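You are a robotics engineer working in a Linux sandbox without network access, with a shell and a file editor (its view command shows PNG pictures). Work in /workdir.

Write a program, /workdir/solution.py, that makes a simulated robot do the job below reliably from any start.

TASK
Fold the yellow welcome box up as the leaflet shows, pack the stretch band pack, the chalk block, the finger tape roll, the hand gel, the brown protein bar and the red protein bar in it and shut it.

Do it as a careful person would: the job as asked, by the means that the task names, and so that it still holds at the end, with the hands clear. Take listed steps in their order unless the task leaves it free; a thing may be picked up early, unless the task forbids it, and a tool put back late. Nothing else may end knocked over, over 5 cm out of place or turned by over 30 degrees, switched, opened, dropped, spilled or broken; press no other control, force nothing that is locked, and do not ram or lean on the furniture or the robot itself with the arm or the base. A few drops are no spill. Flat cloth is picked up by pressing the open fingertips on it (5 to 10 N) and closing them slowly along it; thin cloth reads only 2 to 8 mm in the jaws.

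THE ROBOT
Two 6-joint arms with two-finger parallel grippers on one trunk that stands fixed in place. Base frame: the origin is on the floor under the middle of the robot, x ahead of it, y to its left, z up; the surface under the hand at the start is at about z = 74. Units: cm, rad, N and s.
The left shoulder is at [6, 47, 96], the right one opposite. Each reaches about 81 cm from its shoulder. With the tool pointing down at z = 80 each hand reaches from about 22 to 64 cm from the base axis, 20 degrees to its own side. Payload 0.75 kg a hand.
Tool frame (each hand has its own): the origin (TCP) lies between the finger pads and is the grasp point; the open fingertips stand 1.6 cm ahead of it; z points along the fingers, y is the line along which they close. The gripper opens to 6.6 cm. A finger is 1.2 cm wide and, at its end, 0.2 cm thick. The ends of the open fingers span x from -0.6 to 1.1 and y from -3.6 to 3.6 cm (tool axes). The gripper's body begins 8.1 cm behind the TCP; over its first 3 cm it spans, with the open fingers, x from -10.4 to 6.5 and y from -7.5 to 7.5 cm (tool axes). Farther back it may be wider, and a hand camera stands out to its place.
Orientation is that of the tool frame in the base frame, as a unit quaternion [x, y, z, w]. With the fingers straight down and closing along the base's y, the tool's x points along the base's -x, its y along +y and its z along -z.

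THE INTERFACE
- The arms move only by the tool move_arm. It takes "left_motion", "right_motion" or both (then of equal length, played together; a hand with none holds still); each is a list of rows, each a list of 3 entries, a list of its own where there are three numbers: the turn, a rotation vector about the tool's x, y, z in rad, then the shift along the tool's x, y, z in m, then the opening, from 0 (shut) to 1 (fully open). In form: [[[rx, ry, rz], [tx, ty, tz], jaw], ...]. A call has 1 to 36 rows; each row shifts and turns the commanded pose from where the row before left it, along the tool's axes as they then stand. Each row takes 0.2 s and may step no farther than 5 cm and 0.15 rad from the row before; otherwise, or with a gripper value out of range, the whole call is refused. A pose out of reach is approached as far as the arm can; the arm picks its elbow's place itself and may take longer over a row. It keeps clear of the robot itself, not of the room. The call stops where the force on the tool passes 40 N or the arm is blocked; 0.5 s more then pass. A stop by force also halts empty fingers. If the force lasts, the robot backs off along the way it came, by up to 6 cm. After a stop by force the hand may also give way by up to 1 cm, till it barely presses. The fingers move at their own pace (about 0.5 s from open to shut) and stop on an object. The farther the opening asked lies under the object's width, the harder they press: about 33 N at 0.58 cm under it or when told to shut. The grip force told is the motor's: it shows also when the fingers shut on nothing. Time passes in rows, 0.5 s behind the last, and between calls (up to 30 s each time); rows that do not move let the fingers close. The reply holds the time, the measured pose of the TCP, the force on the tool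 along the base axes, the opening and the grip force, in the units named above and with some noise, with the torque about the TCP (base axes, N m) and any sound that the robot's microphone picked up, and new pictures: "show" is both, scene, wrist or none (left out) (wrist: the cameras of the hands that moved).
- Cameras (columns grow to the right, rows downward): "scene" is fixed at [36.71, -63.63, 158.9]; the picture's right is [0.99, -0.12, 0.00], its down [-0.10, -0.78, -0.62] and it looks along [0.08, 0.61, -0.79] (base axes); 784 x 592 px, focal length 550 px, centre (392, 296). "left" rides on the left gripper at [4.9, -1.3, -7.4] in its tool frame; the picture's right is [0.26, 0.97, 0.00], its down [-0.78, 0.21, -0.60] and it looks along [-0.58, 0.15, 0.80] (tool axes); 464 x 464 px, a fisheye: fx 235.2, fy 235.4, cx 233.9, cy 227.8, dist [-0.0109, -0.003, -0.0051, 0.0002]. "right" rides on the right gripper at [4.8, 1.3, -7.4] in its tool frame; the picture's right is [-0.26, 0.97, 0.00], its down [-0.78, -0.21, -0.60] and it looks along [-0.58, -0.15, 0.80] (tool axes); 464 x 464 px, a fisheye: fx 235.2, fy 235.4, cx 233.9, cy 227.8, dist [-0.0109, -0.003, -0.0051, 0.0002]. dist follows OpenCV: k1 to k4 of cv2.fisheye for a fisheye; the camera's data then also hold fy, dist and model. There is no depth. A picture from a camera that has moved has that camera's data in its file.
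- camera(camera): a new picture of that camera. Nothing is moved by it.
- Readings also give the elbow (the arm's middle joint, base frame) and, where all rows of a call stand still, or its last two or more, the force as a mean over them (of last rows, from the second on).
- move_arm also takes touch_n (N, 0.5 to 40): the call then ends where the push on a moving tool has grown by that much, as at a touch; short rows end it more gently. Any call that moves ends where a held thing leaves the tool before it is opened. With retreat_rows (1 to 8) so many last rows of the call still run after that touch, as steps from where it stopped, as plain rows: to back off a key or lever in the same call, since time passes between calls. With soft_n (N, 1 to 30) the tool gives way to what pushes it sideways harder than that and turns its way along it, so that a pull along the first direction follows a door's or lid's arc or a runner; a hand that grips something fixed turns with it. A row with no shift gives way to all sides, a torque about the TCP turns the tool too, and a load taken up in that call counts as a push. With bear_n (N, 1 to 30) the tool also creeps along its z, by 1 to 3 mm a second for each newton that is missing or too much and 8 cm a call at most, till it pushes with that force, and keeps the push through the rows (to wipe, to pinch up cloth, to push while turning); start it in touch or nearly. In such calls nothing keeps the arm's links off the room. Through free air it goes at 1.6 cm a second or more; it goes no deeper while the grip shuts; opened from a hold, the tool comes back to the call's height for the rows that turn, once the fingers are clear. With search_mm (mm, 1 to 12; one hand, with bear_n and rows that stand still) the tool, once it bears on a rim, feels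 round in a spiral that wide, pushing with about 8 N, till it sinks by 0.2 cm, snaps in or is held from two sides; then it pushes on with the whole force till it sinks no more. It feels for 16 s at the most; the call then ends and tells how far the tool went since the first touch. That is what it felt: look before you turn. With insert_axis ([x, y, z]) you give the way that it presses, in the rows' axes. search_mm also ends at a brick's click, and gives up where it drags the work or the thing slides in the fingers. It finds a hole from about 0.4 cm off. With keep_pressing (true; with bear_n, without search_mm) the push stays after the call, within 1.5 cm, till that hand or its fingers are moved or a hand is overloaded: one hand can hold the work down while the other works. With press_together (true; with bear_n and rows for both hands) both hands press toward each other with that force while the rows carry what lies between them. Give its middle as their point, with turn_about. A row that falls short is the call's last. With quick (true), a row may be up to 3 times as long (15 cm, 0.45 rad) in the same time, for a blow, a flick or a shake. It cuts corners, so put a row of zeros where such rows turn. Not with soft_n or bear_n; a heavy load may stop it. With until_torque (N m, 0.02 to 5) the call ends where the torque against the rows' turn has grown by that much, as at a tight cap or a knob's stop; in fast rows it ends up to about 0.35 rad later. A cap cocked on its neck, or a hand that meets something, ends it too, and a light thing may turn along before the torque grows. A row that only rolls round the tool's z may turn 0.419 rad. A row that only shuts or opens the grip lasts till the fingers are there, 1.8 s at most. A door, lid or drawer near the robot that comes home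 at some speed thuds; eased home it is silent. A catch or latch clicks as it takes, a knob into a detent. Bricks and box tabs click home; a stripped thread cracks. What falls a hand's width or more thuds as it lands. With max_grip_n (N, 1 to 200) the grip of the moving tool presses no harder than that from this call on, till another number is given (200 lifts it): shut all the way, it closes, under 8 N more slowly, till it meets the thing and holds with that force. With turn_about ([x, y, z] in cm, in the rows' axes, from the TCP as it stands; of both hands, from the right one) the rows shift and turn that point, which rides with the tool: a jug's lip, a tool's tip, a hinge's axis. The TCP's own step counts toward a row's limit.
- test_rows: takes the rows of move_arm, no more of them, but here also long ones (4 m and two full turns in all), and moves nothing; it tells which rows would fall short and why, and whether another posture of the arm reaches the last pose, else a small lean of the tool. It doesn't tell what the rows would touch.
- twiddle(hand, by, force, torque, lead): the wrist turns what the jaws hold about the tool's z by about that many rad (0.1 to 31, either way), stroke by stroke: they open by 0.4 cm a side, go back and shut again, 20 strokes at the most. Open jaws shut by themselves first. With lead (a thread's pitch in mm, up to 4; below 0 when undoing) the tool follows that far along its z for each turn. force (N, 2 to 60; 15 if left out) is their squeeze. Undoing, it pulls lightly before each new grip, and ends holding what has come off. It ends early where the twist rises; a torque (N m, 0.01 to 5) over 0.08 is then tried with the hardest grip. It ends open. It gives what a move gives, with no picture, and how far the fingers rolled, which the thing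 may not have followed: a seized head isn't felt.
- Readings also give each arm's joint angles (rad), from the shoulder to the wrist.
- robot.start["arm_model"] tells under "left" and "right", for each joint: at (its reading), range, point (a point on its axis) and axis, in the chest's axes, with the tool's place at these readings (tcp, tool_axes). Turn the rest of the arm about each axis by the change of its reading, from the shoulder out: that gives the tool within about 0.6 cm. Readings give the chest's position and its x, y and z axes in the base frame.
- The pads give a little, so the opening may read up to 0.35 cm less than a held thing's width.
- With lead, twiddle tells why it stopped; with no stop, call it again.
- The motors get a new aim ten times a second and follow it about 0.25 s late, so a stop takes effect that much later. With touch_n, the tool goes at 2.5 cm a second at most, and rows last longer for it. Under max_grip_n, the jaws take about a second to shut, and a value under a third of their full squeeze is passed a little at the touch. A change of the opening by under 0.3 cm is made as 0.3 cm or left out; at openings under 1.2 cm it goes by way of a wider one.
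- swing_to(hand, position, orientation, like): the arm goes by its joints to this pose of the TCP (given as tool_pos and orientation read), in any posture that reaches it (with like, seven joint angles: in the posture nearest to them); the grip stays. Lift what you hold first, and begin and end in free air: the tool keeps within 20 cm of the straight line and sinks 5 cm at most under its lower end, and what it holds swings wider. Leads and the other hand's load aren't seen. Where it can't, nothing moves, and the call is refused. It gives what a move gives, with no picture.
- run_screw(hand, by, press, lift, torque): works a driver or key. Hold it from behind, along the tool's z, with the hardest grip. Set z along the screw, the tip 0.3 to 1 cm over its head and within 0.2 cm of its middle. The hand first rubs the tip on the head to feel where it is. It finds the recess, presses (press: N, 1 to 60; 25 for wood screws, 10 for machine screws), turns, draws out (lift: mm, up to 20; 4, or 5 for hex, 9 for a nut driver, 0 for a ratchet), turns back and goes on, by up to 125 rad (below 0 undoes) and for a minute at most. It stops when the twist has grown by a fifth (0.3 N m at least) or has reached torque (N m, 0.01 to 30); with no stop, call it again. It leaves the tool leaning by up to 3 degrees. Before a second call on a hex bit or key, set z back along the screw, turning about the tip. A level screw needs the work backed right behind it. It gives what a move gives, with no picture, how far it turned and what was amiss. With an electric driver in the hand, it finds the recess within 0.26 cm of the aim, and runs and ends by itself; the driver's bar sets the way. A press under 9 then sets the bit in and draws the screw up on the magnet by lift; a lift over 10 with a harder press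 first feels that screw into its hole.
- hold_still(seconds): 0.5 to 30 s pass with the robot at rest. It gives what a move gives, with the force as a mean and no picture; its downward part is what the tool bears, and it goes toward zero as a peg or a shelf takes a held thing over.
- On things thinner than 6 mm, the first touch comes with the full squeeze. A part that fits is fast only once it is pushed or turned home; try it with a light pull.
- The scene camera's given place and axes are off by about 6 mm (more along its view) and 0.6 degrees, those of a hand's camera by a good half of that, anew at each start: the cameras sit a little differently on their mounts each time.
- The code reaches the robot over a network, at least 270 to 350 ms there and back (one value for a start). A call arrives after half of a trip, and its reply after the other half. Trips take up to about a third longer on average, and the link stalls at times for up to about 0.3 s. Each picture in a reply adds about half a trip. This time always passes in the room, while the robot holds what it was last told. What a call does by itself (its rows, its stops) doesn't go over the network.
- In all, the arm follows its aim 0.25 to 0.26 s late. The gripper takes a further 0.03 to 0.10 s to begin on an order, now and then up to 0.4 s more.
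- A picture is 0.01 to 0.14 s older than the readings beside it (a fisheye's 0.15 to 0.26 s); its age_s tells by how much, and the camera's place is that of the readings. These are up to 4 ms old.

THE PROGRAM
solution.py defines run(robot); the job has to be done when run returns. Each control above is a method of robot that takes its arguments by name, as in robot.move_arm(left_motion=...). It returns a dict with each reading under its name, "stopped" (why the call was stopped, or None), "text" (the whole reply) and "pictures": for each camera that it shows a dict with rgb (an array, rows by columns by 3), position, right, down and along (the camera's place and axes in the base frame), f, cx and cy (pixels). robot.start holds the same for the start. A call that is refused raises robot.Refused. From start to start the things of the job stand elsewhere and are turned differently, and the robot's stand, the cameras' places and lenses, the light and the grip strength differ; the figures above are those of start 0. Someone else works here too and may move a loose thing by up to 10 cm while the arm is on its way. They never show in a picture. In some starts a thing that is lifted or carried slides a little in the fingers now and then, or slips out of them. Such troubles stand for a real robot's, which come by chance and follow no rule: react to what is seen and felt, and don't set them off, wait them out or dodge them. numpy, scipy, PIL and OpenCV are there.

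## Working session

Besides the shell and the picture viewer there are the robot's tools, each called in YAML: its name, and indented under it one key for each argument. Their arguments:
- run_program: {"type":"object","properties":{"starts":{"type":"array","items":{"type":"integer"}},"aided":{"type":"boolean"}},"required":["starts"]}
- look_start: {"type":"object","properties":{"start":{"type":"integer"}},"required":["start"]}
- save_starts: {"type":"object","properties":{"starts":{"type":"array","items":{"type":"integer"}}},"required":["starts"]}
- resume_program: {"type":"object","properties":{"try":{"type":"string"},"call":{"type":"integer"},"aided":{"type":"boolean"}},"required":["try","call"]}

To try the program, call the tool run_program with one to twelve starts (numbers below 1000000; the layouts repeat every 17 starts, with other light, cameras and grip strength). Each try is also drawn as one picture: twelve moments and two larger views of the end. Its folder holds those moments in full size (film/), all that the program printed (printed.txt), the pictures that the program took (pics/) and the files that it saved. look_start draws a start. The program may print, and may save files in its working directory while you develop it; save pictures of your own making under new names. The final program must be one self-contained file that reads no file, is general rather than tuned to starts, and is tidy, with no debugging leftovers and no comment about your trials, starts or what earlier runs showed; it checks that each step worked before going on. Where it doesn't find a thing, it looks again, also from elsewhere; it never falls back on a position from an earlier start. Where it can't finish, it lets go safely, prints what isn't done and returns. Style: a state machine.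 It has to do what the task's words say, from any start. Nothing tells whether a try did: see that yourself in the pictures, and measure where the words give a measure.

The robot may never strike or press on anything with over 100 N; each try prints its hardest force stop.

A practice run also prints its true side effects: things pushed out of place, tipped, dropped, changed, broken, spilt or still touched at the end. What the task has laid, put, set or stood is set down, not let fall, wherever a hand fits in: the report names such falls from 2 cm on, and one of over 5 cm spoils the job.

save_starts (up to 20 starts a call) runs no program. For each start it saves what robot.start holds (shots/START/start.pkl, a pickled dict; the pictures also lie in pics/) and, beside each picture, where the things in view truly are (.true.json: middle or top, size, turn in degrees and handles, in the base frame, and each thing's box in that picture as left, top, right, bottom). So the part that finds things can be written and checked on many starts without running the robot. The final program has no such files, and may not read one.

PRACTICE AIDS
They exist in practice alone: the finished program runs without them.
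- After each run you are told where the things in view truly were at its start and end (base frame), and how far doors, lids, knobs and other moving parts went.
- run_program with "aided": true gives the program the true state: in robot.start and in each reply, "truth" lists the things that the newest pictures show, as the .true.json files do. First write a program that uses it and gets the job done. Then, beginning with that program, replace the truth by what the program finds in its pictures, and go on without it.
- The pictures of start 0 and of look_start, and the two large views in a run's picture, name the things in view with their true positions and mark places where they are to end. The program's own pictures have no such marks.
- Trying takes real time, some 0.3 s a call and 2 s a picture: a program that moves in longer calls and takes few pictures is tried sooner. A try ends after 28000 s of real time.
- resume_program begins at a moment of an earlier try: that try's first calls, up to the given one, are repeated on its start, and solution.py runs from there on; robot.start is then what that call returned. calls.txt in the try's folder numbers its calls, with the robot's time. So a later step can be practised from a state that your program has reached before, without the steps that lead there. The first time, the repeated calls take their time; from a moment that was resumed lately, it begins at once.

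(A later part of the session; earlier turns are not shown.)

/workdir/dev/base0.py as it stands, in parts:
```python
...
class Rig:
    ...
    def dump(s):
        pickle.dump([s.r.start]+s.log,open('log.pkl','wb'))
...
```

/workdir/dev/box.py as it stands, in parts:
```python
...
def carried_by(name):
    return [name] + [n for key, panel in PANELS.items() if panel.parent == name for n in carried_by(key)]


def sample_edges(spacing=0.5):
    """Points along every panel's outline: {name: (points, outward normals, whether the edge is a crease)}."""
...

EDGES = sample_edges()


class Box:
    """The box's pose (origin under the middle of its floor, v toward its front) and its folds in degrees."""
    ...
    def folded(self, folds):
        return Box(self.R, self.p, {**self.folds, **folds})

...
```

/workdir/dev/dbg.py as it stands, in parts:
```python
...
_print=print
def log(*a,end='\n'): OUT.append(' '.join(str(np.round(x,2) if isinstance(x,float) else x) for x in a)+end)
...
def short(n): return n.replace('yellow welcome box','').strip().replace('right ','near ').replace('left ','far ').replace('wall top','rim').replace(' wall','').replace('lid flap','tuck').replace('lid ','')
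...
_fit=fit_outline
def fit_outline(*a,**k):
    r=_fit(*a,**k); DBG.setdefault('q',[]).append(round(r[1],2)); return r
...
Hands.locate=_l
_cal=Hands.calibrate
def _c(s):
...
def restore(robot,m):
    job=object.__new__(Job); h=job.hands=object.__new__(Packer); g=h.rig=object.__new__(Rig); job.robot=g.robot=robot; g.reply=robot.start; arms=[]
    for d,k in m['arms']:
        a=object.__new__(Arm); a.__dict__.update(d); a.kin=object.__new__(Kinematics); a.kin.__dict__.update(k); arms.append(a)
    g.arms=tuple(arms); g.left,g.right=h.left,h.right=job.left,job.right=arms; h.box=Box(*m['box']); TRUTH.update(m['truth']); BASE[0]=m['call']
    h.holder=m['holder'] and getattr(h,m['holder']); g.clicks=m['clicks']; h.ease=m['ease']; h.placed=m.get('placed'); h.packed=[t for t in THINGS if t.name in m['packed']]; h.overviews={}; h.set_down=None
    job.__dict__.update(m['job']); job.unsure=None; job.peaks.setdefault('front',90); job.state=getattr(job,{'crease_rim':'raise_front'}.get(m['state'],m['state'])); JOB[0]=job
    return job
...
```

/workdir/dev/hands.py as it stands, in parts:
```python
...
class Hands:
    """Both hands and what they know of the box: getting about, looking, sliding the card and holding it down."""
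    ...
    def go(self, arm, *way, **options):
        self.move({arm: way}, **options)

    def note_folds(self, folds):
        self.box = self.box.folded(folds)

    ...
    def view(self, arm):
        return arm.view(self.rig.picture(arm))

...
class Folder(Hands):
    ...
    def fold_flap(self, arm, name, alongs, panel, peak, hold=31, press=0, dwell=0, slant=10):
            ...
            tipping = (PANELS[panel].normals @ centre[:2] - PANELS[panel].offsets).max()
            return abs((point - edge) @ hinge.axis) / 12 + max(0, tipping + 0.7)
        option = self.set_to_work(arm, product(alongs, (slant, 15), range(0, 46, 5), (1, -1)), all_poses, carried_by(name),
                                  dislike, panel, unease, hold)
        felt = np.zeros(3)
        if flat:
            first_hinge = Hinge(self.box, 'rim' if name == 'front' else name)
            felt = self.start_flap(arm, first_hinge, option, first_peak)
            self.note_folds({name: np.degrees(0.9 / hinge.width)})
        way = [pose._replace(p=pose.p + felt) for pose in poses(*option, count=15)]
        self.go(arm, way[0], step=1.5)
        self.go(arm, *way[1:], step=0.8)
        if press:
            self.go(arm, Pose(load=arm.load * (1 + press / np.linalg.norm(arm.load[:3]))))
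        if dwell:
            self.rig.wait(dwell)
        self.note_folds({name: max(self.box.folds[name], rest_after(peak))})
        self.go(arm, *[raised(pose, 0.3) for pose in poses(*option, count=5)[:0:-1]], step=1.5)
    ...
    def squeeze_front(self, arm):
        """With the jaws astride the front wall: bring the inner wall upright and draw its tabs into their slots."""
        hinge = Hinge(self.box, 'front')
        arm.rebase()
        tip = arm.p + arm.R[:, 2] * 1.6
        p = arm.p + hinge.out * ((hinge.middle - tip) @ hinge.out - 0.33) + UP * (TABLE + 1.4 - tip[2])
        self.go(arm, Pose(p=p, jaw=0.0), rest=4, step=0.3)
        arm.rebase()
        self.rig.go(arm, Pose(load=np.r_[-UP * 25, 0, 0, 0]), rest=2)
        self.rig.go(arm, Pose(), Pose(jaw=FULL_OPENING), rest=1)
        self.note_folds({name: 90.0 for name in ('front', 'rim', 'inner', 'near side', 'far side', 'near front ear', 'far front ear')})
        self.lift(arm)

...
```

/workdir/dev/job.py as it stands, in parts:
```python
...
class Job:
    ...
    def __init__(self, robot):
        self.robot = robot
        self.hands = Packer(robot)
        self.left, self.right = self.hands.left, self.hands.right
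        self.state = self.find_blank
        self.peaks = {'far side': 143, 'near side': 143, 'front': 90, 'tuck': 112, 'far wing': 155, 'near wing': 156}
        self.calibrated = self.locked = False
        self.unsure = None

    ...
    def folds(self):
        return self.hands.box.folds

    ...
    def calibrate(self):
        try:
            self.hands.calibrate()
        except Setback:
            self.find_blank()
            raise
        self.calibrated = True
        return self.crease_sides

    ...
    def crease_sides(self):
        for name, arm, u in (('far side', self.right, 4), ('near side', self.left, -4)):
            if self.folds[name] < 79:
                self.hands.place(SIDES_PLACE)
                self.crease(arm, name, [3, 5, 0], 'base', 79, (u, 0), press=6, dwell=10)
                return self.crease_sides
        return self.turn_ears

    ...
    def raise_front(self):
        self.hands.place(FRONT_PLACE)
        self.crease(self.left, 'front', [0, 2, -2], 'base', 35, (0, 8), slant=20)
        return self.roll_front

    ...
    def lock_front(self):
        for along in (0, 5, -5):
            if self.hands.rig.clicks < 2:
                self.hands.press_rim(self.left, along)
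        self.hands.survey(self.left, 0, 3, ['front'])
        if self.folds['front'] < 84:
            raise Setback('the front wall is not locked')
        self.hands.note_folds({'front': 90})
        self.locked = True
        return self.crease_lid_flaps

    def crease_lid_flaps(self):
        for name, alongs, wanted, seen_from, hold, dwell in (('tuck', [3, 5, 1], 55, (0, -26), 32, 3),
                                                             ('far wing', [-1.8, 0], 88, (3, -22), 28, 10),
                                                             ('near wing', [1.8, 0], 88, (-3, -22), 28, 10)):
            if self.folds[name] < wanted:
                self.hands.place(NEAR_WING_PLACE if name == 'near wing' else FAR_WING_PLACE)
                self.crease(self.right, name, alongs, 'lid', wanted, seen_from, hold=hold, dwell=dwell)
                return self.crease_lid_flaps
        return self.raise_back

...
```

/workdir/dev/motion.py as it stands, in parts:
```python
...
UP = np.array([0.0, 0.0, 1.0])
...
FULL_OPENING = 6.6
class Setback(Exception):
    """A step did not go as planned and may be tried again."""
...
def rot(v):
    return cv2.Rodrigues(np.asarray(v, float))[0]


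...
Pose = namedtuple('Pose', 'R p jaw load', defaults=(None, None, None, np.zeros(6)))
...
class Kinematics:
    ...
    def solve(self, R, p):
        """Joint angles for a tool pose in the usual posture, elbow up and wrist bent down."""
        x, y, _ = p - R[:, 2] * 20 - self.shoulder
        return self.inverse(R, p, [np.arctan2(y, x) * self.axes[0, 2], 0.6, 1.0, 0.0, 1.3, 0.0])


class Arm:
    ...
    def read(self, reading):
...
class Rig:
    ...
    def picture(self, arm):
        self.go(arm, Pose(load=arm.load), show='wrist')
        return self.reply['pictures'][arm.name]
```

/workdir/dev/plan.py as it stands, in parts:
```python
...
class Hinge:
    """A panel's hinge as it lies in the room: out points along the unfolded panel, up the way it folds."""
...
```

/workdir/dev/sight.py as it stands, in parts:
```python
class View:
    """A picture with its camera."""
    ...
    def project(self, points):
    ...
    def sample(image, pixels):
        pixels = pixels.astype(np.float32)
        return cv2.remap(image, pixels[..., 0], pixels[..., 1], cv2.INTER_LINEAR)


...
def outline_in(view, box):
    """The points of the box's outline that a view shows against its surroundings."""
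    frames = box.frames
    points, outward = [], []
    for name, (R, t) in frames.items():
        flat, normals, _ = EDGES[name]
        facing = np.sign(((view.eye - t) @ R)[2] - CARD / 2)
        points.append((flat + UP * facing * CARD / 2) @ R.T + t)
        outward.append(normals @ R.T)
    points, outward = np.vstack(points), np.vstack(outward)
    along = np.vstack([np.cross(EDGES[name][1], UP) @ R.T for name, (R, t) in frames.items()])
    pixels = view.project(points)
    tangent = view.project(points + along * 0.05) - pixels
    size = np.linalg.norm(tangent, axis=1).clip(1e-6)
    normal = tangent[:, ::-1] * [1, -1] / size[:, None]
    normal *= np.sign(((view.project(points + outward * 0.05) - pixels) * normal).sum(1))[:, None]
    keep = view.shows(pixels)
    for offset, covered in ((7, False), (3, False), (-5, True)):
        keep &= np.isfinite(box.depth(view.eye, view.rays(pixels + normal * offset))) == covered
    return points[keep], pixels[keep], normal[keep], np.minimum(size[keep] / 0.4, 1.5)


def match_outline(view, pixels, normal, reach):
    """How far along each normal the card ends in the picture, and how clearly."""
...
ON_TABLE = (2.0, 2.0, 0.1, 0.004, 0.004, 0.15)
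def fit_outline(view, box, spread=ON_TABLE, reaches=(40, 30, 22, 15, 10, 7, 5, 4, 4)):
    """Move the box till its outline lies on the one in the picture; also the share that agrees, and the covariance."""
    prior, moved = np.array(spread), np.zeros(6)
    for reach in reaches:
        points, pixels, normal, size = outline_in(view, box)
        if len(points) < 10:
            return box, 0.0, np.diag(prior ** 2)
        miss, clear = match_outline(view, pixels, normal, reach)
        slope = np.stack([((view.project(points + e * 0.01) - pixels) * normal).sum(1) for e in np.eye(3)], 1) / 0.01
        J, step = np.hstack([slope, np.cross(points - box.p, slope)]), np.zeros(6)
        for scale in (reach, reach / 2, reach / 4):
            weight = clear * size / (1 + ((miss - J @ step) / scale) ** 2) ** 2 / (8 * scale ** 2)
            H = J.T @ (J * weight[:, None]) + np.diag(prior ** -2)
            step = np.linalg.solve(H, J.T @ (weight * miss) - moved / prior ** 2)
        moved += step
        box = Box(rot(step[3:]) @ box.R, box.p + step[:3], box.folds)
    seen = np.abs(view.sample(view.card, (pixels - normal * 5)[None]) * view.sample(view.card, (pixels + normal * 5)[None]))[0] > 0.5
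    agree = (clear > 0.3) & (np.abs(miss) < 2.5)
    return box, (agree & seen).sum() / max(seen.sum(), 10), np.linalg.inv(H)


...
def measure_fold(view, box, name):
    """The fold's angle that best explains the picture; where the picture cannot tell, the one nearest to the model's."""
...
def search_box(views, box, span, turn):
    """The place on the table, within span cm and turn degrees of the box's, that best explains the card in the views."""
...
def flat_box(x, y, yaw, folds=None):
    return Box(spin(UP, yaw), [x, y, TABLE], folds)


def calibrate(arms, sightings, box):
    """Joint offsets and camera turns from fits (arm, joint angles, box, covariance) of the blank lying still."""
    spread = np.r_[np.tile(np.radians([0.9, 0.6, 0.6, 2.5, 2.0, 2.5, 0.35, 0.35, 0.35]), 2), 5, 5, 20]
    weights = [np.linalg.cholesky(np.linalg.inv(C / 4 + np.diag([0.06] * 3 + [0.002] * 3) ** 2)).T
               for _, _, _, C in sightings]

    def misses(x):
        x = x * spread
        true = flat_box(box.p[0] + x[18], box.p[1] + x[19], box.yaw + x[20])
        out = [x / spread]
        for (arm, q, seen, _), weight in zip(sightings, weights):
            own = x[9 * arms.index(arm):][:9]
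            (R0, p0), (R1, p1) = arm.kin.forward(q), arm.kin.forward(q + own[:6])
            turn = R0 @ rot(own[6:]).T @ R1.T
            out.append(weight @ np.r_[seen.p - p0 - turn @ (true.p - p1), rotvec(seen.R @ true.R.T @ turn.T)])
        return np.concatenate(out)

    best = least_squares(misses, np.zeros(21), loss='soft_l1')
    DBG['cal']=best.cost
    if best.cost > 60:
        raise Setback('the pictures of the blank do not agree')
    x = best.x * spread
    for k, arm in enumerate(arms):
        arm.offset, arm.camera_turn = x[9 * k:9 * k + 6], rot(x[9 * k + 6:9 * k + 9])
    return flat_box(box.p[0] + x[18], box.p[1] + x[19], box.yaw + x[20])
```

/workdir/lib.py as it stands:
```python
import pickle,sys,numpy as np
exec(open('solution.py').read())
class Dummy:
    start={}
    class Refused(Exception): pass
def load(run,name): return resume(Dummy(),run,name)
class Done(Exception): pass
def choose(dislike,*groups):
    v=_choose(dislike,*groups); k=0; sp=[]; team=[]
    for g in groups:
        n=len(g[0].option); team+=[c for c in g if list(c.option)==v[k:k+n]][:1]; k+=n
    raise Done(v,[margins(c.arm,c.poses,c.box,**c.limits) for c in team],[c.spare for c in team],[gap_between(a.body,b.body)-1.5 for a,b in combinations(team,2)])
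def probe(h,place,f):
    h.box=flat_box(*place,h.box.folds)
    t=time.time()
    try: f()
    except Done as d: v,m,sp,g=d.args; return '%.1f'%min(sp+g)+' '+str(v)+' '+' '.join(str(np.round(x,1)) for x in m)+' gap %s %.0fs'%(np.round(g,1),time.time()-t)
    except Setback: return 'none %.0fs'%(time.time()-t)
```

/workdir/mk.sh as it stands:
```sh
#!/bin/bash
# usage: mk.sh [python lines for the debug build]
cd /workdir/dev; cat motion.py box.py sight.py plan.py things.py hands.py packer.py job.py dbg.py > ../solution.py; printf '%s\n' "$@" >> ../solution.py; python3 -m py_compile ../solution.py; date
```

```bash
cd /workdir && cat runs/069*/dbg.txt | cut -c1-200
```

```text
== MARK raise_front #167 t=455
#167   choose drag [10, -30] [1.68] 0.0s
#168   choose drag [10, -30] [3.74] 0.0s
#171   V [37.44 -7.28] 12.6 q 1.0 {} T 36.3 -7.1 12/0 ffe=88 nfe=89 rim=1
#172 drag l d [-0.19  0.13 -0.01] F [-4.  4.  3.] op 0.00 r d [ 0.08 -0.12  0.16] F [-5. -2.  1.] op 0.00 
#173 drag l d [-0.09  0.04  0.15] F [-3.  4. 12.] op 0.00 r d [ 0.19 -0.08  0.08] F [-2. -1.  8.] op 0.00 
#174 drag l d [0.2  0.63 0.15] F [-1. -6.  6.] op 0.00 r d [0.11 0.25 0.09] F [-7. -6. 10.] op 0.00 
#175 drag l d [-0.02  0.22 -0.26] F [ 4. -5. -3.] op 0.00 r d [-0.08  0.05 -0.04] F [ 6.  3. -3.] op 0.00 
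#177   V [40.71 -3.88] 9.4 q 0.95 {} T 39.4 -3.9 10/0 fbe=89 ffe=88 nbe=90 nfe=88 rim=1
#177   choose drag [10, -30] [2.01] 0.0s
#178   choose drag [10, -30] [3.74] 0.0s
#180   V [40.51 -4.13] 10.1 q 0.98 {} T 39.4 -3.9 10/0 ffe=88 nfe=88 rim=1
#181 drag l d [ 0.09  0.25 -0.02] F [-3.  5.  1.] op 0.00 r d [ 0.07 -0.15  0.24] F [-5. -4.  2.] op 0.00 
#182 drag l d [0.2  0.14 0.15] F [-0.  1. 14.] op 0.00 r d [ 0.18 -0.06  0.1 ] F [ 0. -0. 10.] op 0.00 
#183 drag l d [-0.21 -0.19  0.15] F [ 0.  7. 11.] op 0.00 r d [-0.05 -0.34  0.08] F [2. 7. 5.] op 0.00 
#184 drag l d [-0.48 -0.19 -0.15] F [ 3. -5. -3.] op 0.00 r d [ 0.29 -0.3  -0.05] F [ 6.  1. -2.] op 0.00 
#186   V [39.81 -5.35] 11.6 q 0.91 {} T 38.4 -5.4 12/0 fbe=89 ffe=88 nbe=90 nfe=88 rim=1
#186   choose set_to_work [0, 20, 0, 1, 33, 10, 90, 0] [2.7  1.53] 0.6s
#189 set_to_work r d [0.03 0.09 0.19] F [ 5.  4. 23.] op 0.00 
#190 set_to_work r d [0.03 0.07 0.2 ] F [ 5.  3. 31.] op 0.00 
#191   V [39.45 -5.37] 12.4 q 0.99 {} T 38.4 -5.4 12/0 fbe=89 fs=85 nbe=90 ns=85 rim=1
#192 start_flap l d [-0.14  0.14  0.17] F [-3.  3.  2.] op 6.59 
#193 start_flap l d [-0.09  0.03  0.16] F [-5. 10.  8.] op 6.59 
#194 start_flap l d [-0.21 -0.05 -0.  ] F [-7. 17. 11.] op 6.59 r d [0.02 0.04 0.19] F [ 6.  0. 28.] op 0.00 
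#195 start_flap l d [-0.11 -0.53  0.18] F [-6. 17.  8.] op 6.59 
#196 start_flap l d [-0.01  0.15  0.07] F [ 4. -5. -3.] op 6.59 r d [-0.03  0.03  0.22] F [-1. -1. 29.] op 0.00 
#197 fold_flap l d [-0.31  0.35 -0.11] F [-5.  8.  7.] op 6.59 
#198 fold_flap l d [-0.25 -0.2   0.47] F [-4.  9.  4.] op 6.59 
#199 fold_flap l d [-0.1   0.17 -0.02] F [ 4. -6. -2.] op 6.59 
#202   V [39.33 -3.42] 13.5 q 0.5 0.58 0.42 0.6 {'front': 50} T 38.4 -5.5 12/0 fbe=89 ffe=88 fs=85 front=32 inner=16 nbe=90 rim=5
== MARK roll_front #202 t=534
#202   choose set_to_work [0, 0, 32, 22, 0, 15] [3.07 1.67] 0.9s
#206 set_to_work r d [-0.12  0.07  0.17] F [-1. -2. 25.] op 0.00 
#207 set_to_work r d [-0.12  0.07  0.18] F [ 3.  5. 29.] op 0.00 
#208   V [39.29 -3.54] 12.4 q 0.82 {} T 38.4 -5.5 12/0 fbe=89 ffe=88 fs=85 inner=16 nbe=90 ns=85 rim=5
#209 roll_front l d [-0.1   0.11  0.24] F [-3.  4.  3.] op 0.00 
#210 roll_front l d [-0.63  0.77 -1.35] F [-4.  7.  2.] op 5.09 
#212 roll_front l d [-0.78  0.8  -1.59] F [ 4. -8. -1.] op 2.86 
#213 squeeze_front l d [ 0.64 -0.58  1.46] F [ 1. -1. -3.] op 0.00 
#214 squeeze_front l d [-0.68  1.04 -1.73] F [ 1. -1.  4.] op 0.00 
#215 squeeze_front l d [-0.01  0.06  0.03] F [ 1. -2. -3.] op 6.58 
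== MARK lock_front #216 t=572
#216   choose press_rim [0] [3.43] 0.0s
#218   V [39.29 -3.54] 12.4 q 0.12 0.33 {} T 38.5 -5.8 12/0 fbe=89 ffe=88 front=22 inner=16 nbe=89 nfe=88 rim=5
!! #218 lock_front: the box is not seen as expected
#223   V [40.21 -5.78] 11.0 q 0.7 {} T 38.5 -5.8 12/0 fbe=89 ffe=88 fs=85 front=22 nbe=89 nfe=88 ns=85 rim=5
== MARK lock_front2 #223 t=587
#223   choose press_rim [0] [2.] 0.0s
#225   V [40.21 -5.78] 11.0 q 0.23 0.08 {} T 38.5 -5.8 12/0 fbe=89 ffe=88 fs=85 front=22 inner=16 nfe=88 ns=85 rim=5
!! #225 lock_front: the box is not seen as expected
#229   V [40.19 -5.84] 11.1 q 0.93 {} T 38.5 -5.8 12/0 fbe=89 ffe=88 fs=85 front=22 nbe=89 nfe=88 ns=85
== MARK lock_front3 #229 t=598
#229   choose press_rim [0] [1.98] 0.0s
#231   V [40.19 -5.84] 11.1 q 0.24 0.24 {} T 38.5 -5.8 12/0 fbe=89 ffe=88 fs=85 front=22 inner=16 nfe=88 ns=85 rim=5
!! #231 lock_front: the box is not seen as expected
#235   V [40.18 -5.81] 11.1 q 0.91 {} T 38.5 -5.8 12/0 fbe=89 ffe=88 fs=85 front=22 nbe=89 nfe=88 ns=85
== MARK lock_front4 #235 t=610
#235   choose press_rim [0] [2.] 0.0s
#237   V [40.18 -5.81] 11.1 q 0.23 0.23 {} T 38.5 -5.8 12/0 fbe=89 ffe=88 fs=85 front=22 inner=16 nfe=88 ns=85 rim=5
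!! #237 lock_front: the box is not seen as expected
#241   V [40.22 -5.82] 11.1 q 0.91 {} T 38.5 -5.8 12/0 fbe=89 ffe=88 fs=85 front=22 nbe=89 nfe=88 ns=85
== MARK lock_front5 #241 t=621
#241   choose press_rim [0] [1.97] 0.0s
#243   V [40.22 -5.82] 11.1 q 0.23 0.08 {} T 38.5 -5.8 12/0 fbe=89 ffe=88 fs=85 front=22 inner=16 nfe=88 ns=85 rim=5
!! #243 lock_front: the box is not seen as expected
== MARK give_up #245 t=628
!! #245 Not done: the box is not folded up; the stretch band pack is not packed; the chalk block is not packed; the finger tape roll is not packed; the hand gel is not packed; the brown protein bar is
```

```bash
cd /workdir && cp dev/sight.py dev/sight_old1.py && python3 - <<'EOF'
s=open('dev/sight.py').read()
s=s.replace('''    """The points of the box's outline that a view shows against its surroundings."""''','''    """The points of the box's outline that a view shows against its surroundings, and the panels they belong to."""''')
s=s.replace("np.minimum(size[keep] / 0.4, 1.5)\n","np.minimum(size[keep] / 0.4, 1.5), EDGE_OWNERS[keep]\n")
old=s[s.index("def fit_outline("):s.index("    seen = np.abs(view.sample(view.card, (pixels - normal * 5)")]
new='''def fit_outline(view, box, spread=ON_TABLE, reaches=(40, 30, 22, 15, 10, 7, 5, 4, 4), slack=MappingProxyType({})):
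    """Move the box, and bend its folds within their slack in degrees, till its outline lies on the one in the picture.

    Also gives the share of the outline that agrees, and the covariance."""
    prior = np.r_[spread, np.radians(list(slack.values()))]
    moved = np.zeros(len(prior))
    for reach in reaches:
        points, pixels, normal, size, owners = outline_in(view, box)
        if len(points) < 10:
            return box, 0.0, np.diag(prior ** 2)
        miss, clear = match_outline(view, pixels, normal, reach)
        slope = np.stack([((view.project(points + e * 0.01) - pixels) * normal).sum(1) for e in np.eye(3)], 1) / 0.01
        bends = [np.cross(points - Hinge(box, name).middle, slope) @ Hinge(box, name).axis * np.isin(owners, carried_by(name))
                 for name in slack]
        J, step = np.column_stack([slope, np.cross(points - box.p, slope), *bends]), np.zeros(len(prior))
        for scale in (reach, reach / 2, reach / 4):
            weight = clear * size / (1 + ((miss - J @ step) / scale) ** 2) ** 2 / (8 * scale ** 2)
            H = J.T @ (J * weight[:, None]) + np.diag(prior ** -2)
            step = np.linalg.solve(H, J.T @ (weight * miss) - moved / prior ** 2)
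        moved += step
        box = Box(rot(step[3:6]) @ box.R, box.p + step[:3], box.folds)
        box = box.folded({name: box.folds[name] + bend for name, bend in zip(slack, np.degrees(step[6:]))})
'''
s=s.replace(old,new).replace("    DBG['cal']=best.cost\n","")
open('dev/sight.py','w').write(s)
s=open('dev/box.py').read()
s=s.replace("EDGES = sample_edges()\n","EDGES = sample_edges()\nEDGE_OWNERS = np.array([name for name, (points, _, _) in EDGES.items() for _ in points])\n")
open('dev/box.py','w').write(s)
s=open('dev/dbg.py').read()
s=s.replace("_cal=Hands.calibrate","""_lsq=least_squares
def least_squares(*a,**k):
    r=_lsq(*a,**k); DBG['cal']=r.cost; return r
_cal=Hands.calibrate""")
open('dev/dbg.py','w').write(s)
EOF
./mk.sh; cat > mkset.py <<'EOF'
exec(open('lib.py').read())
import re,glob,os
def cases(run):
    L={r.get('n'):r for r in pickle.load(open('runs/%s/log.pkl'%run,'rb'))[1:]}
    M=pickle.load(open('runs/%s/marks.pkl'%run,'rb')); job=load(run,list(M)[-1]); h=job.hands; state=''; T={}
    out=[]; done=-1
    for line in open('runs/%s/dbg.txt'%run):
        if 'MARK' in line: state=line.split()[2]
        m=re.match(r'#(\d+) +V .*?(\{.*\})',line)
        if not m: continue
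        n=int(m.group(1)); r=L[n]
        for k in sorted(L):
            if done<k<=n: T.update({short(t['name']):t for t in L[k].get('truth',[])})
        done=n
        if len(r['pictures'])!=1: continue
        name=list(r['pictures'])[0]; arm=getattr(h,name); arm.offset,arm.camera_shift,arm.camera_turn,arm.table_tint=r['cal'][name]; arm.read(r)
        v=arm.view(r['pictures'][name]); t={short(t['name']):t for t in r.get('truth',[])}
        if '' not in t: continue
        b=t['']; folds=list(eval(m.group(2)))
        if 'lid' in folds: folds=folds*2
        out.append(dict(run=run,n=n,state=state,arm=name,pic=r['pictures'][name],eye=v.eye,R=v.R,box=r['box'],folds=folds,true=np.r_[b['centre'][:2],(b['yaw']+360)%360-180],tf={k:x['now'] for k,x in T.items() if 'now' in x},now=[k for k,x in t.items() if 'now' in x]))
    return out
for run in sys.argv[1:]:
    c=cases(run); pickle.dump(c,open('sets/%s.pkl'%run,'wb')); _print(run,len(c))
EOF
mkdir -p sets; python3 mkset.py 059_start0 059_start18 059_start24 063_start24 064_start103 064_start106 064_start107 064_start109 069_start106
cat > ev.py <<'EOF'
exec(open('lib.py').read())
import glob,re,collections
from multiprocessing import Pool
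h=object.__new__(Packer)
exec(open('evvar.py').read())
def one(f):
    out=[]
    for c in pickle.load(open(f,'rb')):
        v=View(c['pic']); v.eye,v.R=c['eye'],c['R']; res=[]
        for fn in VARS:
            h.box=Box(*c['box']); DBG['q']=[]
            try: fn(h,v,c['folds'])
            except Setback: res.append(None); continue
            res.append((np.r_[h.box.p[:2],h.box.yaw]-c['true'],{k:(round(h.box.folds[k]),round(c['tf'].get(k,-99))) for k in c['folds']},DBG['q'][-1]))
        out.append((c['run'],c['n'],re.sub(r'\d','',c['state']),c['arm'],res))
    bias=np.median([r[4][0][0] for r in out if r[4][0] and r[2] in('crease_sides','turn_ears','crease_rim','raise_front','crease_lid_flaps','raise_back')],0)
    return [(a,b,c,d,[x and (x[0]-bias,*x[1:]) for x in res]) for a,b,c,d,res in out]
with Pool(2) as p: R=sum(p.map(one,sorted(glob.glob('sets/*.pkl'))),[])
pickle.dump(R,open('ev.pkl','wb'))
G=collections.defaultdict(list)
for r in R: G[r[2],r[3]].append(r[4])
for k,rs in G.items():
    _print('%-17s%-6s%3d'%(*k,len(rs)),*['| '+(lambda e: 'rms %s max %s f%d'%(np.sqrt((e**2).mean(0)).round(2),np.abs(e).max(0).round(1),len(rs)-len(e)) if len(e) else 'none')(np.array([r[i][0] for r in rs if r[i]])) for i in range(len(VARS))])
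for r in R:
    if any(x and (any(abs(a-b)>5 for a,b in x[1].values())) for x in r[4]): _print(r[:4],*[x and (x[0].round(1),x[1],x[2]) for x in r[4]])
EOF
cat > evvar.py <<'EOF'
def new(self,view,folds=(),s0=4,s1=25):
    def fitted(box):
        slack = {name: s0 for name, angle in box.folds.items() if angle > 3}
        if 3 < box.folds['front'] < 80: slack.update(front=10,inner=15)
        bent, agreement, _ = fit_outline(view, box, slack={**slack, **dict.fromkeys(folds, s1)})
        for name in folds:
            bent = bent.folded({name: measure_fold(view, bent.folded({name:box.folds[name]}), name)})
        if folds:
            box = box.folded({name: bent.folds[name] for name in folds})
            bent, agreement, _ = fit_outline(view, bent, reaches=(10, 7, 5, 4), slack={**slack, **dict.fromkeys(folds, s0)})
        return agreement, flat_box(*bent.p[:2], bent.yaw, box.folds)
    agreement, box = fitted(self.box)
    if agreement < 0.6:
        better, elsewhere = fitted(search_box([view], self.box, 12, 30))
        if better > agreement + 0.15:
            agreement, box = better, elsewhere
    if agreement < 0.45: raise Setback('')
    self.box = box
VARS=[_locate,new]
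EOF
time python3 ev.py
```

```text
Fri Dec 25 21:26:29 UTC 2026
059_start0 57
059_start18 69
059_start24 52
063_start24 15
064_start103 37
064_start106 36
064_start107 54
064_start109 49
069_start106 16
crease_sides     right  44 | rms [0.13 0.13 0.34] max [0.3 0.4 0.8] f0 | rms [0.1  0.13 0.33] max [0.2 0.4 0.7] f0
crease_sides     left   14 | rms [0.14 0.22 0.54] max [0.3 0.5 1.1] f0 | rms [0.1  0.23 0.31] max [0.2 0.5 0.4] f0
turn_ears        right  74 | rms [0.32 0.19 0.76] max [0.7 0.7 1.7] f0 | rms [0.19 0.15 0.49] max [0.4 0.7 1.4] f0
turn_ears        left   29 | rms [0.13 0.16 0.68] max [0.3 0.4 1.5] f0 | rms [0.14 0.11 0.4 ] max [0.3 0.2 0.9] f0
crease_rim       left   13 | rms [0.22 0.13 0.25] max [0.5 0.3 0.7] f0 | rms [0.27 0.13 0.22] max [0.5 0.3 0.5] f0
raise_front      left    9 | rms [0.27 0.77 0.46] max [0.5 2.1 1.2] f0 | rms [0.17 0.26 0.21] max [0.2 0.5 0.4] f0
roll_front       left    8 | rms [0.24 0.82 0.19] max [0.5 1.9 0.4] f0 | rms [0.17 0.22 0.22] max [0.4 0.4 0.4] f0
lock_front       left   37 | rms [0.4  0.17 0.84] max [0.6 0.4 1.3] f15 | rms [0.26 0.13 0.54] max [0.5 0.3 1. ] f15
crease_lid_flaps right  76 | rms [0.16 0.15 0.51] max [0.3 0.6 1.6] f0 | rms [0.13 0.11 0.41] max [0.3 0.6 1. ] f0
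raise_back       right  30 | rms [0.18 0.24 0.54] max [0.4 0.5 1.2] f0 | rms [0.09 0.11 0.36] max [0.2 0.3 0.8] f0
raise_back       left   12 | rms [0.06 0.37 1.03] max [0.1 0.5 1.7] f0 | rms [0.11 0.19 0.34] max [0.2 0.3 0.8] f0
pack             left   24 | rms [0.17 0.31 1.27] max [0.4 0.5 3. ] f0 | rms [0.13 0.29 1.04] max [0.3 0.5 2.8] f0
shut_lid         left    7 | rms [0.22 0.32 0.45] max [0.5 0.6 0.8] f0 | rms [0.19 0.35 0.34] max [0.4 0.7 0.5] f0
check_lid        left    2 | rms [0.04 0.09 0.04] max [0.  0.1 0.1] f0 | rms [0.15 0.07 0.03] max [0.2 0.1 0. ] f0
crease_rim       right   2 | rms [0.22 0.03 0.05] max [0.3 0.  0.1] f0 | rms [0.19 0.03 0.21] max [0.2 0.  0.3] f0
raise_front      right   4 | rms [0.17 0.16 0.56] max [0.3 0.2 0.8] f0 | rms [0.06 0.17 0.31] max [0.1 0.2 0.4] f0
('059_start18', 149, 'turn_ears', 'right') (array([0.1, 0.3, 0.1]), {'far back ear': (96, 89)}, np.float64(0.8)) (array([-0.2,  0.2,  0.6]), {'far back ear': (96, 89)}, np.float64(0.89))
('059_start24', 119, 'turn_ears', 'right') (array([ 0.3,  0.1, -0.8]), {'far back ear': (97, 90)}, np.float64(0.85)) (array([ 0. , -0. , -0.4]), {'far back ear': (96, 90)}, np.float64(0.96))
('064_start103', 109, 'turn_ears', 'right') (array([ 0.1,  0.1, -0.8]), {'far back ear': (97, 90)}, np.float64(0.81)) (array([-0.1,  0. , -0.4]), {'far back ear': (97, 90)}, np.float64(0.92))
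('064_start106', 128, 'turn_ears', 'right') (array([ 0.1,  0.3, -1.1]), {'far back ear': (94, 90)}, np.float64(0.89)) (array([-0.2,  0.1, -0.4]), {'far back ear': (96, 90)}, np.float64(0.99))
('069_start106', 202, 'raise_front', 'left') (array([-0.2,  2.1,  1.2]), {'front': (50, 32)}, np.float64(0.6)) (array([0.1, 0. , 0.2]), {'front': (35, 32)}, np.float64(0.94))
real	0m36.918s
user	1m5.272s
sys	0m0.368s
```

```bash
cd /workdir && python3 - <<'EOF'
s=open('dev/hands.py').read()
old=s[s.index("        def fitted(box):"):s.index("        agreement, box = fitted(self.box)")]
new='''        slack = {name: 4 for name, angle in self.box.folds.items() if angle > 3}
        if 3 < self.box.folds['front'] < 80:
            slack.update(front=10, inner=15)

        def fitted(box):
            bent, agreement, _ = fit_outline(view, box, slack=slack | dict.fromkeys(folds, 25))
            for name in folds:
                box = box.folded({name: measure_fold(view, bent.folded({name: box.folds[name]}), name)})
                bent = bent.folded({name: box.folds[name]})
            if folds:
                bent, agreement, _ = fit_outline(view, bent, reaches=(10, 7, 5, 4), slack=slack | dict.fromkeys(folds, 4))
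            return agreement, flat_box(*bent.p[:2], bent.yaw, box.folds)
'''
s=s.replace(old,new)
s=s.replace("            self.note_folds({name: np.degrees(0.9 / hinge.width)})\n","            self.note_folds({name: np.degrees(0.9 / hinge.width)} | ({'inner': 18} if name == 'front' else {}))\n")
open('dev/hands.py','w').write(s)
s=open('dev/job.py').read()
s=s.replace("'front': 90, 'tuck'","'front': 100, 'tuck'").replace("'base', 35, (0, 8)","'base', 25, (0, 8)")
open('dev/job.py','w').write(s)
s=open('dev/dbg.py').read()
s=s.replace("setdefault('front',90)","setdefault('front',100)")
open('dev/dbg.py','w').write(s)
EOF
./mk.sh "RESUME=('064_start106','crease_rim')" "STOP_AT='crease_lid_flaps'"
```

```text
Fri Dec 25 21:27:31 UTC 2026
```

resume_program:
  try: "064_start106"
  call: 167
  aided: true

```text
start 106: the program ran to its end; ended at 594 s after 62 calls; force stops 0; side effects: none; picture: runs/070_start106/film.png
truly, at the start (base frame, cm): yellow welcome box middle [41.6, -0.7, 74.1], turned -153.0 degrees; stretch band pack middle [45.7, 34.3, 75.0], turned 7.0 degrees; yellow welcome box inside top [41.7, -0.9, 74.3], turned -153.0 degrees; chalk block middle [45.3, 26.7, 75.1], turned -86.0 degrees; finger tape roll middle [56.2, 34.0, 75.2], turned -110.0 degrees; hand gel middle [54.9, 24.8, 75.0], turned -5.0 degrees; brown protein bar middle [32.7, 25.2, 74.9], turned 7.0 degrees; red protein bar middle [34.0, 33.0, 74.9], turned -22.0 degrees; yellow welcome box right front ear middle [24.6, 3.3, 74.1], turned to -0.0 degrees (shut 90.0, open 0.0); yellow welcome box front wall middle [36.5, 9.5, 74.1], turned to -0.0 degrees (shut 90.0, open 0.0); yellow welcome box wall top middle [35.1, 12.2, 74.1], turned to -0.0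 degrees (shut 90.0, open 0.0); yellow welcome box right side middle [29.6, -6.7, 74.1], turned to 0.0 degrees (shut 90.0, open 0.0); yellow welcome box inner wall middle [33.8, 15.0, 74.1], turned to -0.0 degrees (shut 90.0, open 0.0); yellow welcome box right back ear middle [34.7, -16.8, 74.1], turned to 0.0 degrees (shut 90.0, open 0.0); yellow welcome box left front ear middle [48.6, 15.3, 74.1], turned to -0.0 degrees (shut 90.0, open 0.0); yellow welcome box back wall middle [46.8, -10.9, 74.1], turned to -0.0 degrees (shut 90.0, open 0.0)
truly, at the end (base frame, cm): yellow welcome box middle [39.4, -3.7, 74.2], turned -170.0 degrees; stretch band pack middle [45.7, 34.3, 75.0], turned 7.0 degrees; yellow welcome box inside top [39.4, -3.9, 74.3], turned -170.0 degrees; chalk block middle [45.3, 26.7, 75.1], turned -86.0 degrees; finger tape roll middle [56.2, 34.0, 75.2], turned -110.0 degrees; hand gel middle [54.9, 24.8, 75.0], turned -5.0 degrees; brown protein bar middle [32.7, 25.2, 74.9], turned 7.0 degrees; red protein bar middle [34.0, 33.0, 74.9], turned -22.0 degrees; yellow welcome box wall top middle [38.0, 4.5, 79.8], turned to 69.9 degrees (shut 90.0, open 0.0); yellow welcome box inner wall middle [38.0, 4.1, 77.2], turned to 108.2 degrees (shut 90.0, open 0.0); yellow welcome box left side middle [49.9, -1.9, 76.9], turned to 89.6 degrees (shut 90.0, open 0.0); yellow welcome box front wall middle [37.9, 4.8, 76.9], turned to 89.8 degrees (shut 90.0, open 0.0); yellow welcome box left back ear middle [48.4, -10.7, 76.9], turned to 88.8 degrees (shut 90.0, open 0.0); yellow welcome box right side middle [28.9, -5.5, 76.9], turned to 89.6 degrees (shut 90.0, open 0.0); yellow welcome box right back ear middle [33.2, -13.3, 76.9], turned to 89.0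 degrees (shut 90.0, open 0.0); yellow welcome box back wall middle [41.3, -15.0, 74.2], turned to -0.1 degrees (shut 90.0, open 0.0)
truly, parts that move: yellow welcome box right front ear turns from 90 (shut) to 0 (open) degrees: -0 at the start, -0 to 92 on the way, 89.6 at the end; yellow welcome box front wall turns from 90 (shut) to 0 (open) degrees: -0 at the start, -0 to 90 on the way, 89.8 at the end; yellow welcome box wall top turns from 90 (shut) to 0 (open) degrees: -0 at the start, -0 to 97.5 on the way, 69.9 at the end; yellow welcome box right side turns from 90 (shut) to 0 (open) degrees: 0 at the start, 0 to 91 on the way, 89.6 at the end; yellow welcome box inner wall turns from 90 (shut) to 0 (open) degrees: -0 at the start, -0 to 109.1 on the way, 108.2 at the end; yellow welcome box right back ear turns from 90 (shut) to 0 (open) degrees: 0 at the start, 0 to 89.7 on the way, 89 at the end; yellow welcome box left front ear turns from 90 (shut) to 0 (open) degrees: -0 at the start, -0 to 91.9 on the way, 89.6 at the end; yellow welcome box back wall turns from 90 (shut) to 0 (open) degrees: -0 at the start, -0.1 to 0.2 on the way, -0.1 at the end
```

```bash
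cd /workdir && grep -v drag runs/070*/dbg.txt | cut -c1-200
```

```text
== MARK raise_front #167 t=455
#171   V [37.46 -7.27] 12.6 q 0.99 {} T 36.3 -7.0 12/0 ffe=88 nfe=89 rim=1
#177   V [40.58 -4.04] 9.9 q 0.98 {} T 39.4 -3.9 10/0 fbe=89 ffe=88 nbe=90 nfe=88 rim=1
#177   choose set_to_work [0, 20, 0, 1, 33, 22, 60, 15] [2.7 1.7] 3.6s
#180 set_to_work r d [-0.01  0.06  0.22] F [ 5.  4. 22.] op 0.00 
#181 set_to_work r d [-0.02  0.04  0.23] F [ 7.  6. 27.] op 0.00 
#182   V [40.47 -3.91] 10.0 q 0.99 {} T 39.4 -3.9 10/0 fbe=89 fs=85 nbe=90 ns=85 rim=1
#183 start_flap l d [-0.05  0.13  0.14] F [-3.  3.  3.] op 6.59 
#184 start_flap l d [0.17 0.72 0.13] F [-7. 17. 15.] op 6.59 
#185 start_flap l d [-0.12 -0.02  0.04] F [-7. 18. 17.] op 6.59 r d [-0.02  0.02  0.21] F [ 6.  1. 27.] op 0.00 
#186 start_flap l d [-0.25 -0.46 -0.08] F [-6. 16.  6.] op 6.59 
#187 start_flap l d [-0.02  0.17 -0.01] F [ 4. -4. -3.] op 6.59 r d [-0.04  0.    0.22] F [ 4.  3. 29.] op 0.00 
#188 fold_flap l d [-0.3   0.25 -0.04] F [-6.  7.  8.] op 6.59 
#189 fold_flap l d [-0.05 -0.12  0.39] F [-4.  8.  2.] op 6.59 
#190 fold_flap l d [-0.17  0.19 -0.06] F [ 5. -6. -2.] op 6.59 
#193   V [40.48 -4.06] 10.3 q 0.95 0.94 {'front': 42} T 39.4 -4.0 10/0 fbe=89 ffe=89 fs=85 front=40 inner=1 nbe=90 rim=11
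== MARK roll_front #193 t=519
#193   choose set_to_work [0, 0, 24, 10, 0, 15] [2.11 1.95] 0.6s
#197 set_to_work r d [-0.06  0.02  0.16] F [ 1.  1. 25.] op 0.00 
#198 set_to_work r d [-0.06  0.01  0.17] F [ 2.  2. 28.] op 0.00 
#199   V [40.45 -3.95] 10.3 q 0.91 {} T 39.3 -4.1 10/0 fbe=89 fs=85 inner=1 nbe=90 ns=85 rim=10
#200 roll_front l d [0.02 0.19 0.09] F [-2.  4.  3.] op 0.00 
#201 roll_front l d [-0.44  0.3  -0.46] F [-5.  7.  7.] op 5.22 
#203 roll_front l d [-0.58  0.43 -0.75] F [ 6. -8.  1.] op 2.75 
#204 squeeze_front l d [ 0.3  -0.26  0.79] F [ 2. -2. -1.] op 1.41 
#205 squeeze_front l d [-0.13  0.38 -0.38] F [ 3. -5. 16.] op 0.82 
#206 squeeze_front l d [ 0.02  0.23 -0.16] F [ 0. -0. -2.] op 6.54 
== MARK lock_front #207 t=556
#207   choose press_rim [0] [2.89] 0.0s
#209   V [40.64 -3.75] 9.9 q 0.87 {} T 39.4 -3.8 10/0 fbe=89 ffe=90 front=90 inner=109 nbe=89 nfe=90 rim=70
#210 press_rim l d [0.04 0.12 0.09] F [ 0. -1.  2.] op 0.00 
#212 press_rim l d [0.03 0.03 0.25] F [ 3. -4. 29.] op 0.00 
#213   choose press_rim [0] [1.17] 0.0s
#215   V [40.67 -3.73] 9.8 q 0.89 {} T 39.4 -3.8 10/0 fbe=89 ffe=90 fs=90 front=90 inner=109 nbe=89 rim=70
#216 press_rim l d [0.09 0.17 0.01] F [ 0. -1.  2.] op 0.00 
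#219 press_rim l d [-0.14  0.01  0.24] F [ 6. -6. 29.] op 0.00 
#220   choose press_rim [0] [1.53] 0.0s
#222   V [40.58 -3.62] 10.2 q 0.89 {} T 39.4 -3.7 10/0 fbe=89 front=90 inner=108 nbe=89 nfe=90 ns=90 rim=70
#223 press_rim l d [-0.24  0.12  0.11] F [-0. -1.  3.] op 0.00 
#225 press_rim l d [0.08 0.01 0.25] F [ 1. -1. 26.] op 0.00 
#229   V [40.54 -3.82] 10.0 q 0.99 0.99 {'front': 88} T 39.4 -3.7 10/0 fbe=89 ffe=90 fs=90 front=90 inner=108 nbe=89 ns=90 rim=70
```

```bash
cd /workdir && python3 - <<'EOF'
s=open('dev/hands.py').read()
old=s[s.index("        self.rig.go(arm, Pose(load=np.r_[-UP * 25"):s.index("        self.note_folds({name: 90.0 for name in ('front', 'rim'")]
new='''        self.rig.go(arm, Pose(), rest=3, max_grip_n=8)
        self.rig.go(arm, Pose(load=np.r_[-UP * 18, 0, 0, 0]), rest=3)
        self.rig.go(arm, Pose(), Pose(jaw=FULL_OPENING), rest=1, max_grip_n=200)
'''
s=s.replace(old,new)
open('dev/hands.py','w').write(s)
EOF
./mk.sh "RESUME=('070_start106','roll_front')" "STOP_AT='crease_lid_flaps'" "SHOW_IN=('roll_front',)"; head -3 runs/070_start106/calls.txt | cut -c1-100; wc -l runs/070_start106/calls.txt
```

```text
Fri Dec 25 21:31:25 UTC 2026
1 0.2 s camera
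2 6.0 s move_arm
3 7.2 s swing_to
229 runs/070_start106/calls.txt
```

resume_program:
  try: "070_start106"
  call: 193
  aided: true

```text
start 106: the program ran to its end; ended at 583 s after 25 calls; force stops 0; side effects: none; picture: runs/071_start106/film.png
truly, at the start (base frame, cm): yellow welcome box middle [41.6, -0.7, 74.1], turned -153.0 degrees; stretch band pack middle [45.7, 34.3, 75.0], turned 7.0 degrees; yellow welcome box inside top [41.7, -0.9, 74.3], turned -153.0 degrees; chalk block middle [45.3, 26.7, 75.1], turned -86.0 degrees; finger tape roll middle [56.2, 34.0, 75.2], turned -110.0 degrees; hand gel middle [54.9, 24.8, 75.0], turned -5.0 degrees; brown protein bar middle [32.7, 25.2, 74.9], turned 7.0 degrees; red protein bar middle [34.0, 33.0, 74.9], turned -22.0 degrees; yellow welcome box right front ear middle [24.6, 3.3, 74.1], turned to -0.0 degrees (shut 90.0, open 0.0); yellow welcome box front wall middle [36.5, 9.5, 74.1], turned to -0.0 degrees (shut 90.0, open 0.0); yellow welcome box wall top middle [35.1, 12.2, 74.1], turned to -0.0 degrees (shut 90.0, open 0.0); yellow welcome box right side middle [29.6, -6.7, 74.1], turned to 0.0 degrees (shut 90.0, open 0.0); yellow welcome box inner wall middle [33.8, 15.0, 74.1], turned to -0.0 degrees (shut 90.0, open 0.0); yellow welcome box right back ear middle [34.7, -16.8, 74.1], turned to 0.0 degrees (shut 90.0, open 0.0); yellow welcome box left front ear middle [48.6, 15.3, 74.1], turned to -0.0 degrees (shut 90.0, open 0.0); yellow welcome box back wall middle [46.8, -10.9, 74.1], turned to -0.0 degrees (shut 90.0, open 0.0)
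truly, at the end (base frame, cm): yellow welcome box middle [39.4, -3.8, 74.2], turned -170.0 degrees; stretch band pack middle [45.7, 34.3, 75.0], turned 7.0 degrees; yellow welcome box inside top [39.5, -3.9, 74.3], turned -170.0 degrees; chalk block middle [45.3, 26.7, 75.1], turned -86.0 degrees; finger tape roll middle [56.2, 34.0, 75.2], turned -110.0 degrees; hand gel middle [54.9, 24.8, 75.0], turned -5.0 degrees; brown protein bar middle [32.7, 25.2, 74.9], turned 7.0 degrees; red protein bar middle [34.0, 33.0, 74.9], turned -22.0 degrees; yellow welcome box wall top middle [38.0, 4.5, 79.7], turned to 89.2 degrees (shut 90.0, open 0.0); yellow welcome box inner wall middle [38.1, 4.1, 77.0], turned to 90.1 degrees (shut 90.0, open 0.0); yellow welcome box left side middle [50.0, -1.9, 76.9], turned to 89.2 degrees (shut 90.0, open 0.0); yellow welcome box front wall middle [38.0, 4.8, 76.9], turned to 89.5 degrees (shut 90.0, open 0.0); yellow welcome box left back ear middle [48.5, -10.7, 77.0], turned to 88.8 degrees (shut 90.0, open 0.0); yellow welcome box right back ear middle [33.2, -13.3, 77.0], turned to 88.9 degrees (shut 90.0, open 0.0); yellow welcome box right side middle [28.9, -5.6, 76.9], turned to 89.2 degrees (shut 90.0, open 0.0); yellow welcome box back wall middle [41.4, -15.0, 74.2], turned to -0.1 degrees (shut 90.0, open 0.0)
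truly, parts that move: yellow welcome box right front ear turns from 90 (shut) to 0 (open) degrees: -0 at the start, -0 to 90.7 on the way, 89.6 at the end; yellow welcome box front wall turns from 90 (shut) to 0 (open) degrees: -0 at the start, -0 to 89.8 on the way, 89.5 at the end; yellow welcome box wall top turns from 90 (shut) to 0 (open) degrees: -0 at the start, -0 to 97.2 on the way, 89.2 at the end; yellow welcome box right side turns from 90 (shut) to 0 (open) degrees: 0 at the start, 0 to 90.6 on the way, 89.2 at the end; yellow welcome box inner wall turns from 90 (shut) to 0 (open) degrees: -0 at the start, -0 to 108.5 on the way, 90.1 at the end; yellow welcome box right back ear turns from 90 (shut) to 0 (open) degrees: 0 at the start, 0 to 89.7 on the way, 88.9 at the end; yellow welcome box left front ear turns from 90 (shut) to 0 (open) degrees: -0 at the start, -0 to 88.8 on the way, 88.6 at the end; yellow welcome box back wall turns from 90 (shut) to 0 (open) degrees: -0 at the start, -0.2 to 1.8 on the way, -0.1 at the end
```

```bash
cd /workdir && grep -v drag runs/071*/dbg.txt | cut -c1-200
```

```text
== MARK roll_front #193 t=519
#193   choose set_to_work [0, 0, 24, 10, 0, 15] [2.11 1.95] 0.5s
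#197 set_to_work r d [-0.01  0.01  0.17] F [ 0.  0. 23.] op 0.00 T 39.3 -4.1 10/0 fbe=89 fs=85 inner=1 nbe=90 ns=85 rim=10
#198 set_to_work r d [-0.01  0.    0.18] F [ 4.  3. 29.] op 0.00 T 39.3 -4.1 10/0 fbe=89 fs=85 inner=1 nbe=90 ns=85 rim=10
#199   V [40.44 -3.95] 10.3 q 0.9 {} T 39.3 -4.1 10/0 fbe=89 fs=85 inner=1 nbe=90 ns=85 rim=10
#200 roll_front l d [0.   0.16 0.09] F [-3.  3.  3.] op 0.00 T 39.3 -4.1 10/0 fbe=89 fs=85 front=40 inner=1 nbe=90 ns=85 rim=10
#201 roll_front l d [-0.38  0.3  -0.47] F [-4.  6.  8.] op 5.20 T 39.3 -4.1 10/0 fbe=89 front=87 inner=19 nbe=90 nfe=91 ns=90 rim=94
#203 roll_front l d [-0.6   0.5  -0.81] F [ 5. -9.  2.] op 2.74 T 39.1 -3.3 10/0 fbe=89 fs=91 front=89 inner=60 nbe=89 ns=91 rim=97
#204 squeeze_front l d [ 0.47 -0.32  0.88] F [ 4. -5. -2.] op 1.25 T 39.7 -4.1 10/2 back=2 fbe=89 fs=90 front=90 inner=103 nbe=89 ns=90 rim=71
#205 squeeze_front l d [0.04 0.08 0.02] F [ 3. -4. -3.] op 1.01 T 39.7 -4.1 10/2 back=2 fbe=89 fs=90 front=90 inner=108 nbe=89 ns=90 rim=70
#206 squeeze_front l d [-0.26  0.47 -0.49] F [ 1. -2.  9.] op 1.01 T 39.5 -3.8 10/0 fbe=89 fs=90 front=90 inner=108 nbe=89 ns=90 rim=70
#207 squeeze_front l d [-0.1   0.38 -0.41] F [ 2. -4. -3.] op 6.54 T 39.5 -3.8 10/0 fbe=89 fs=89 front=90 inner=103 nbe=89 ns=89 rim=76
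== MARK lock_front #208 t=563
#208   choose press_rim [0] [2.9] 0.0s
#210   V [40.71 -3.71] 10.1 q 0.87 {} T 39.5 -3.8 10/0 fbe=89 fs=89 front=90 inner=103 nbe=89 ns=89 rim=76
#211 press_rim l d [0.02 0.06 0.15] F [-1. -1.  1.] op 0.00 
#214 heard: click, click
#214 press_rim l d [-0.02  0.    0.07] F [ 6. -8. 24.] op 0.00 
#218   V [40.62 -3.85] 10.1 q 0.98 0.99 {'front': 88} T 39.4 -3.8 10/0 fbe=89 fs=89 front=90 inner=90 nbe=89 ns=89 rim=89
```

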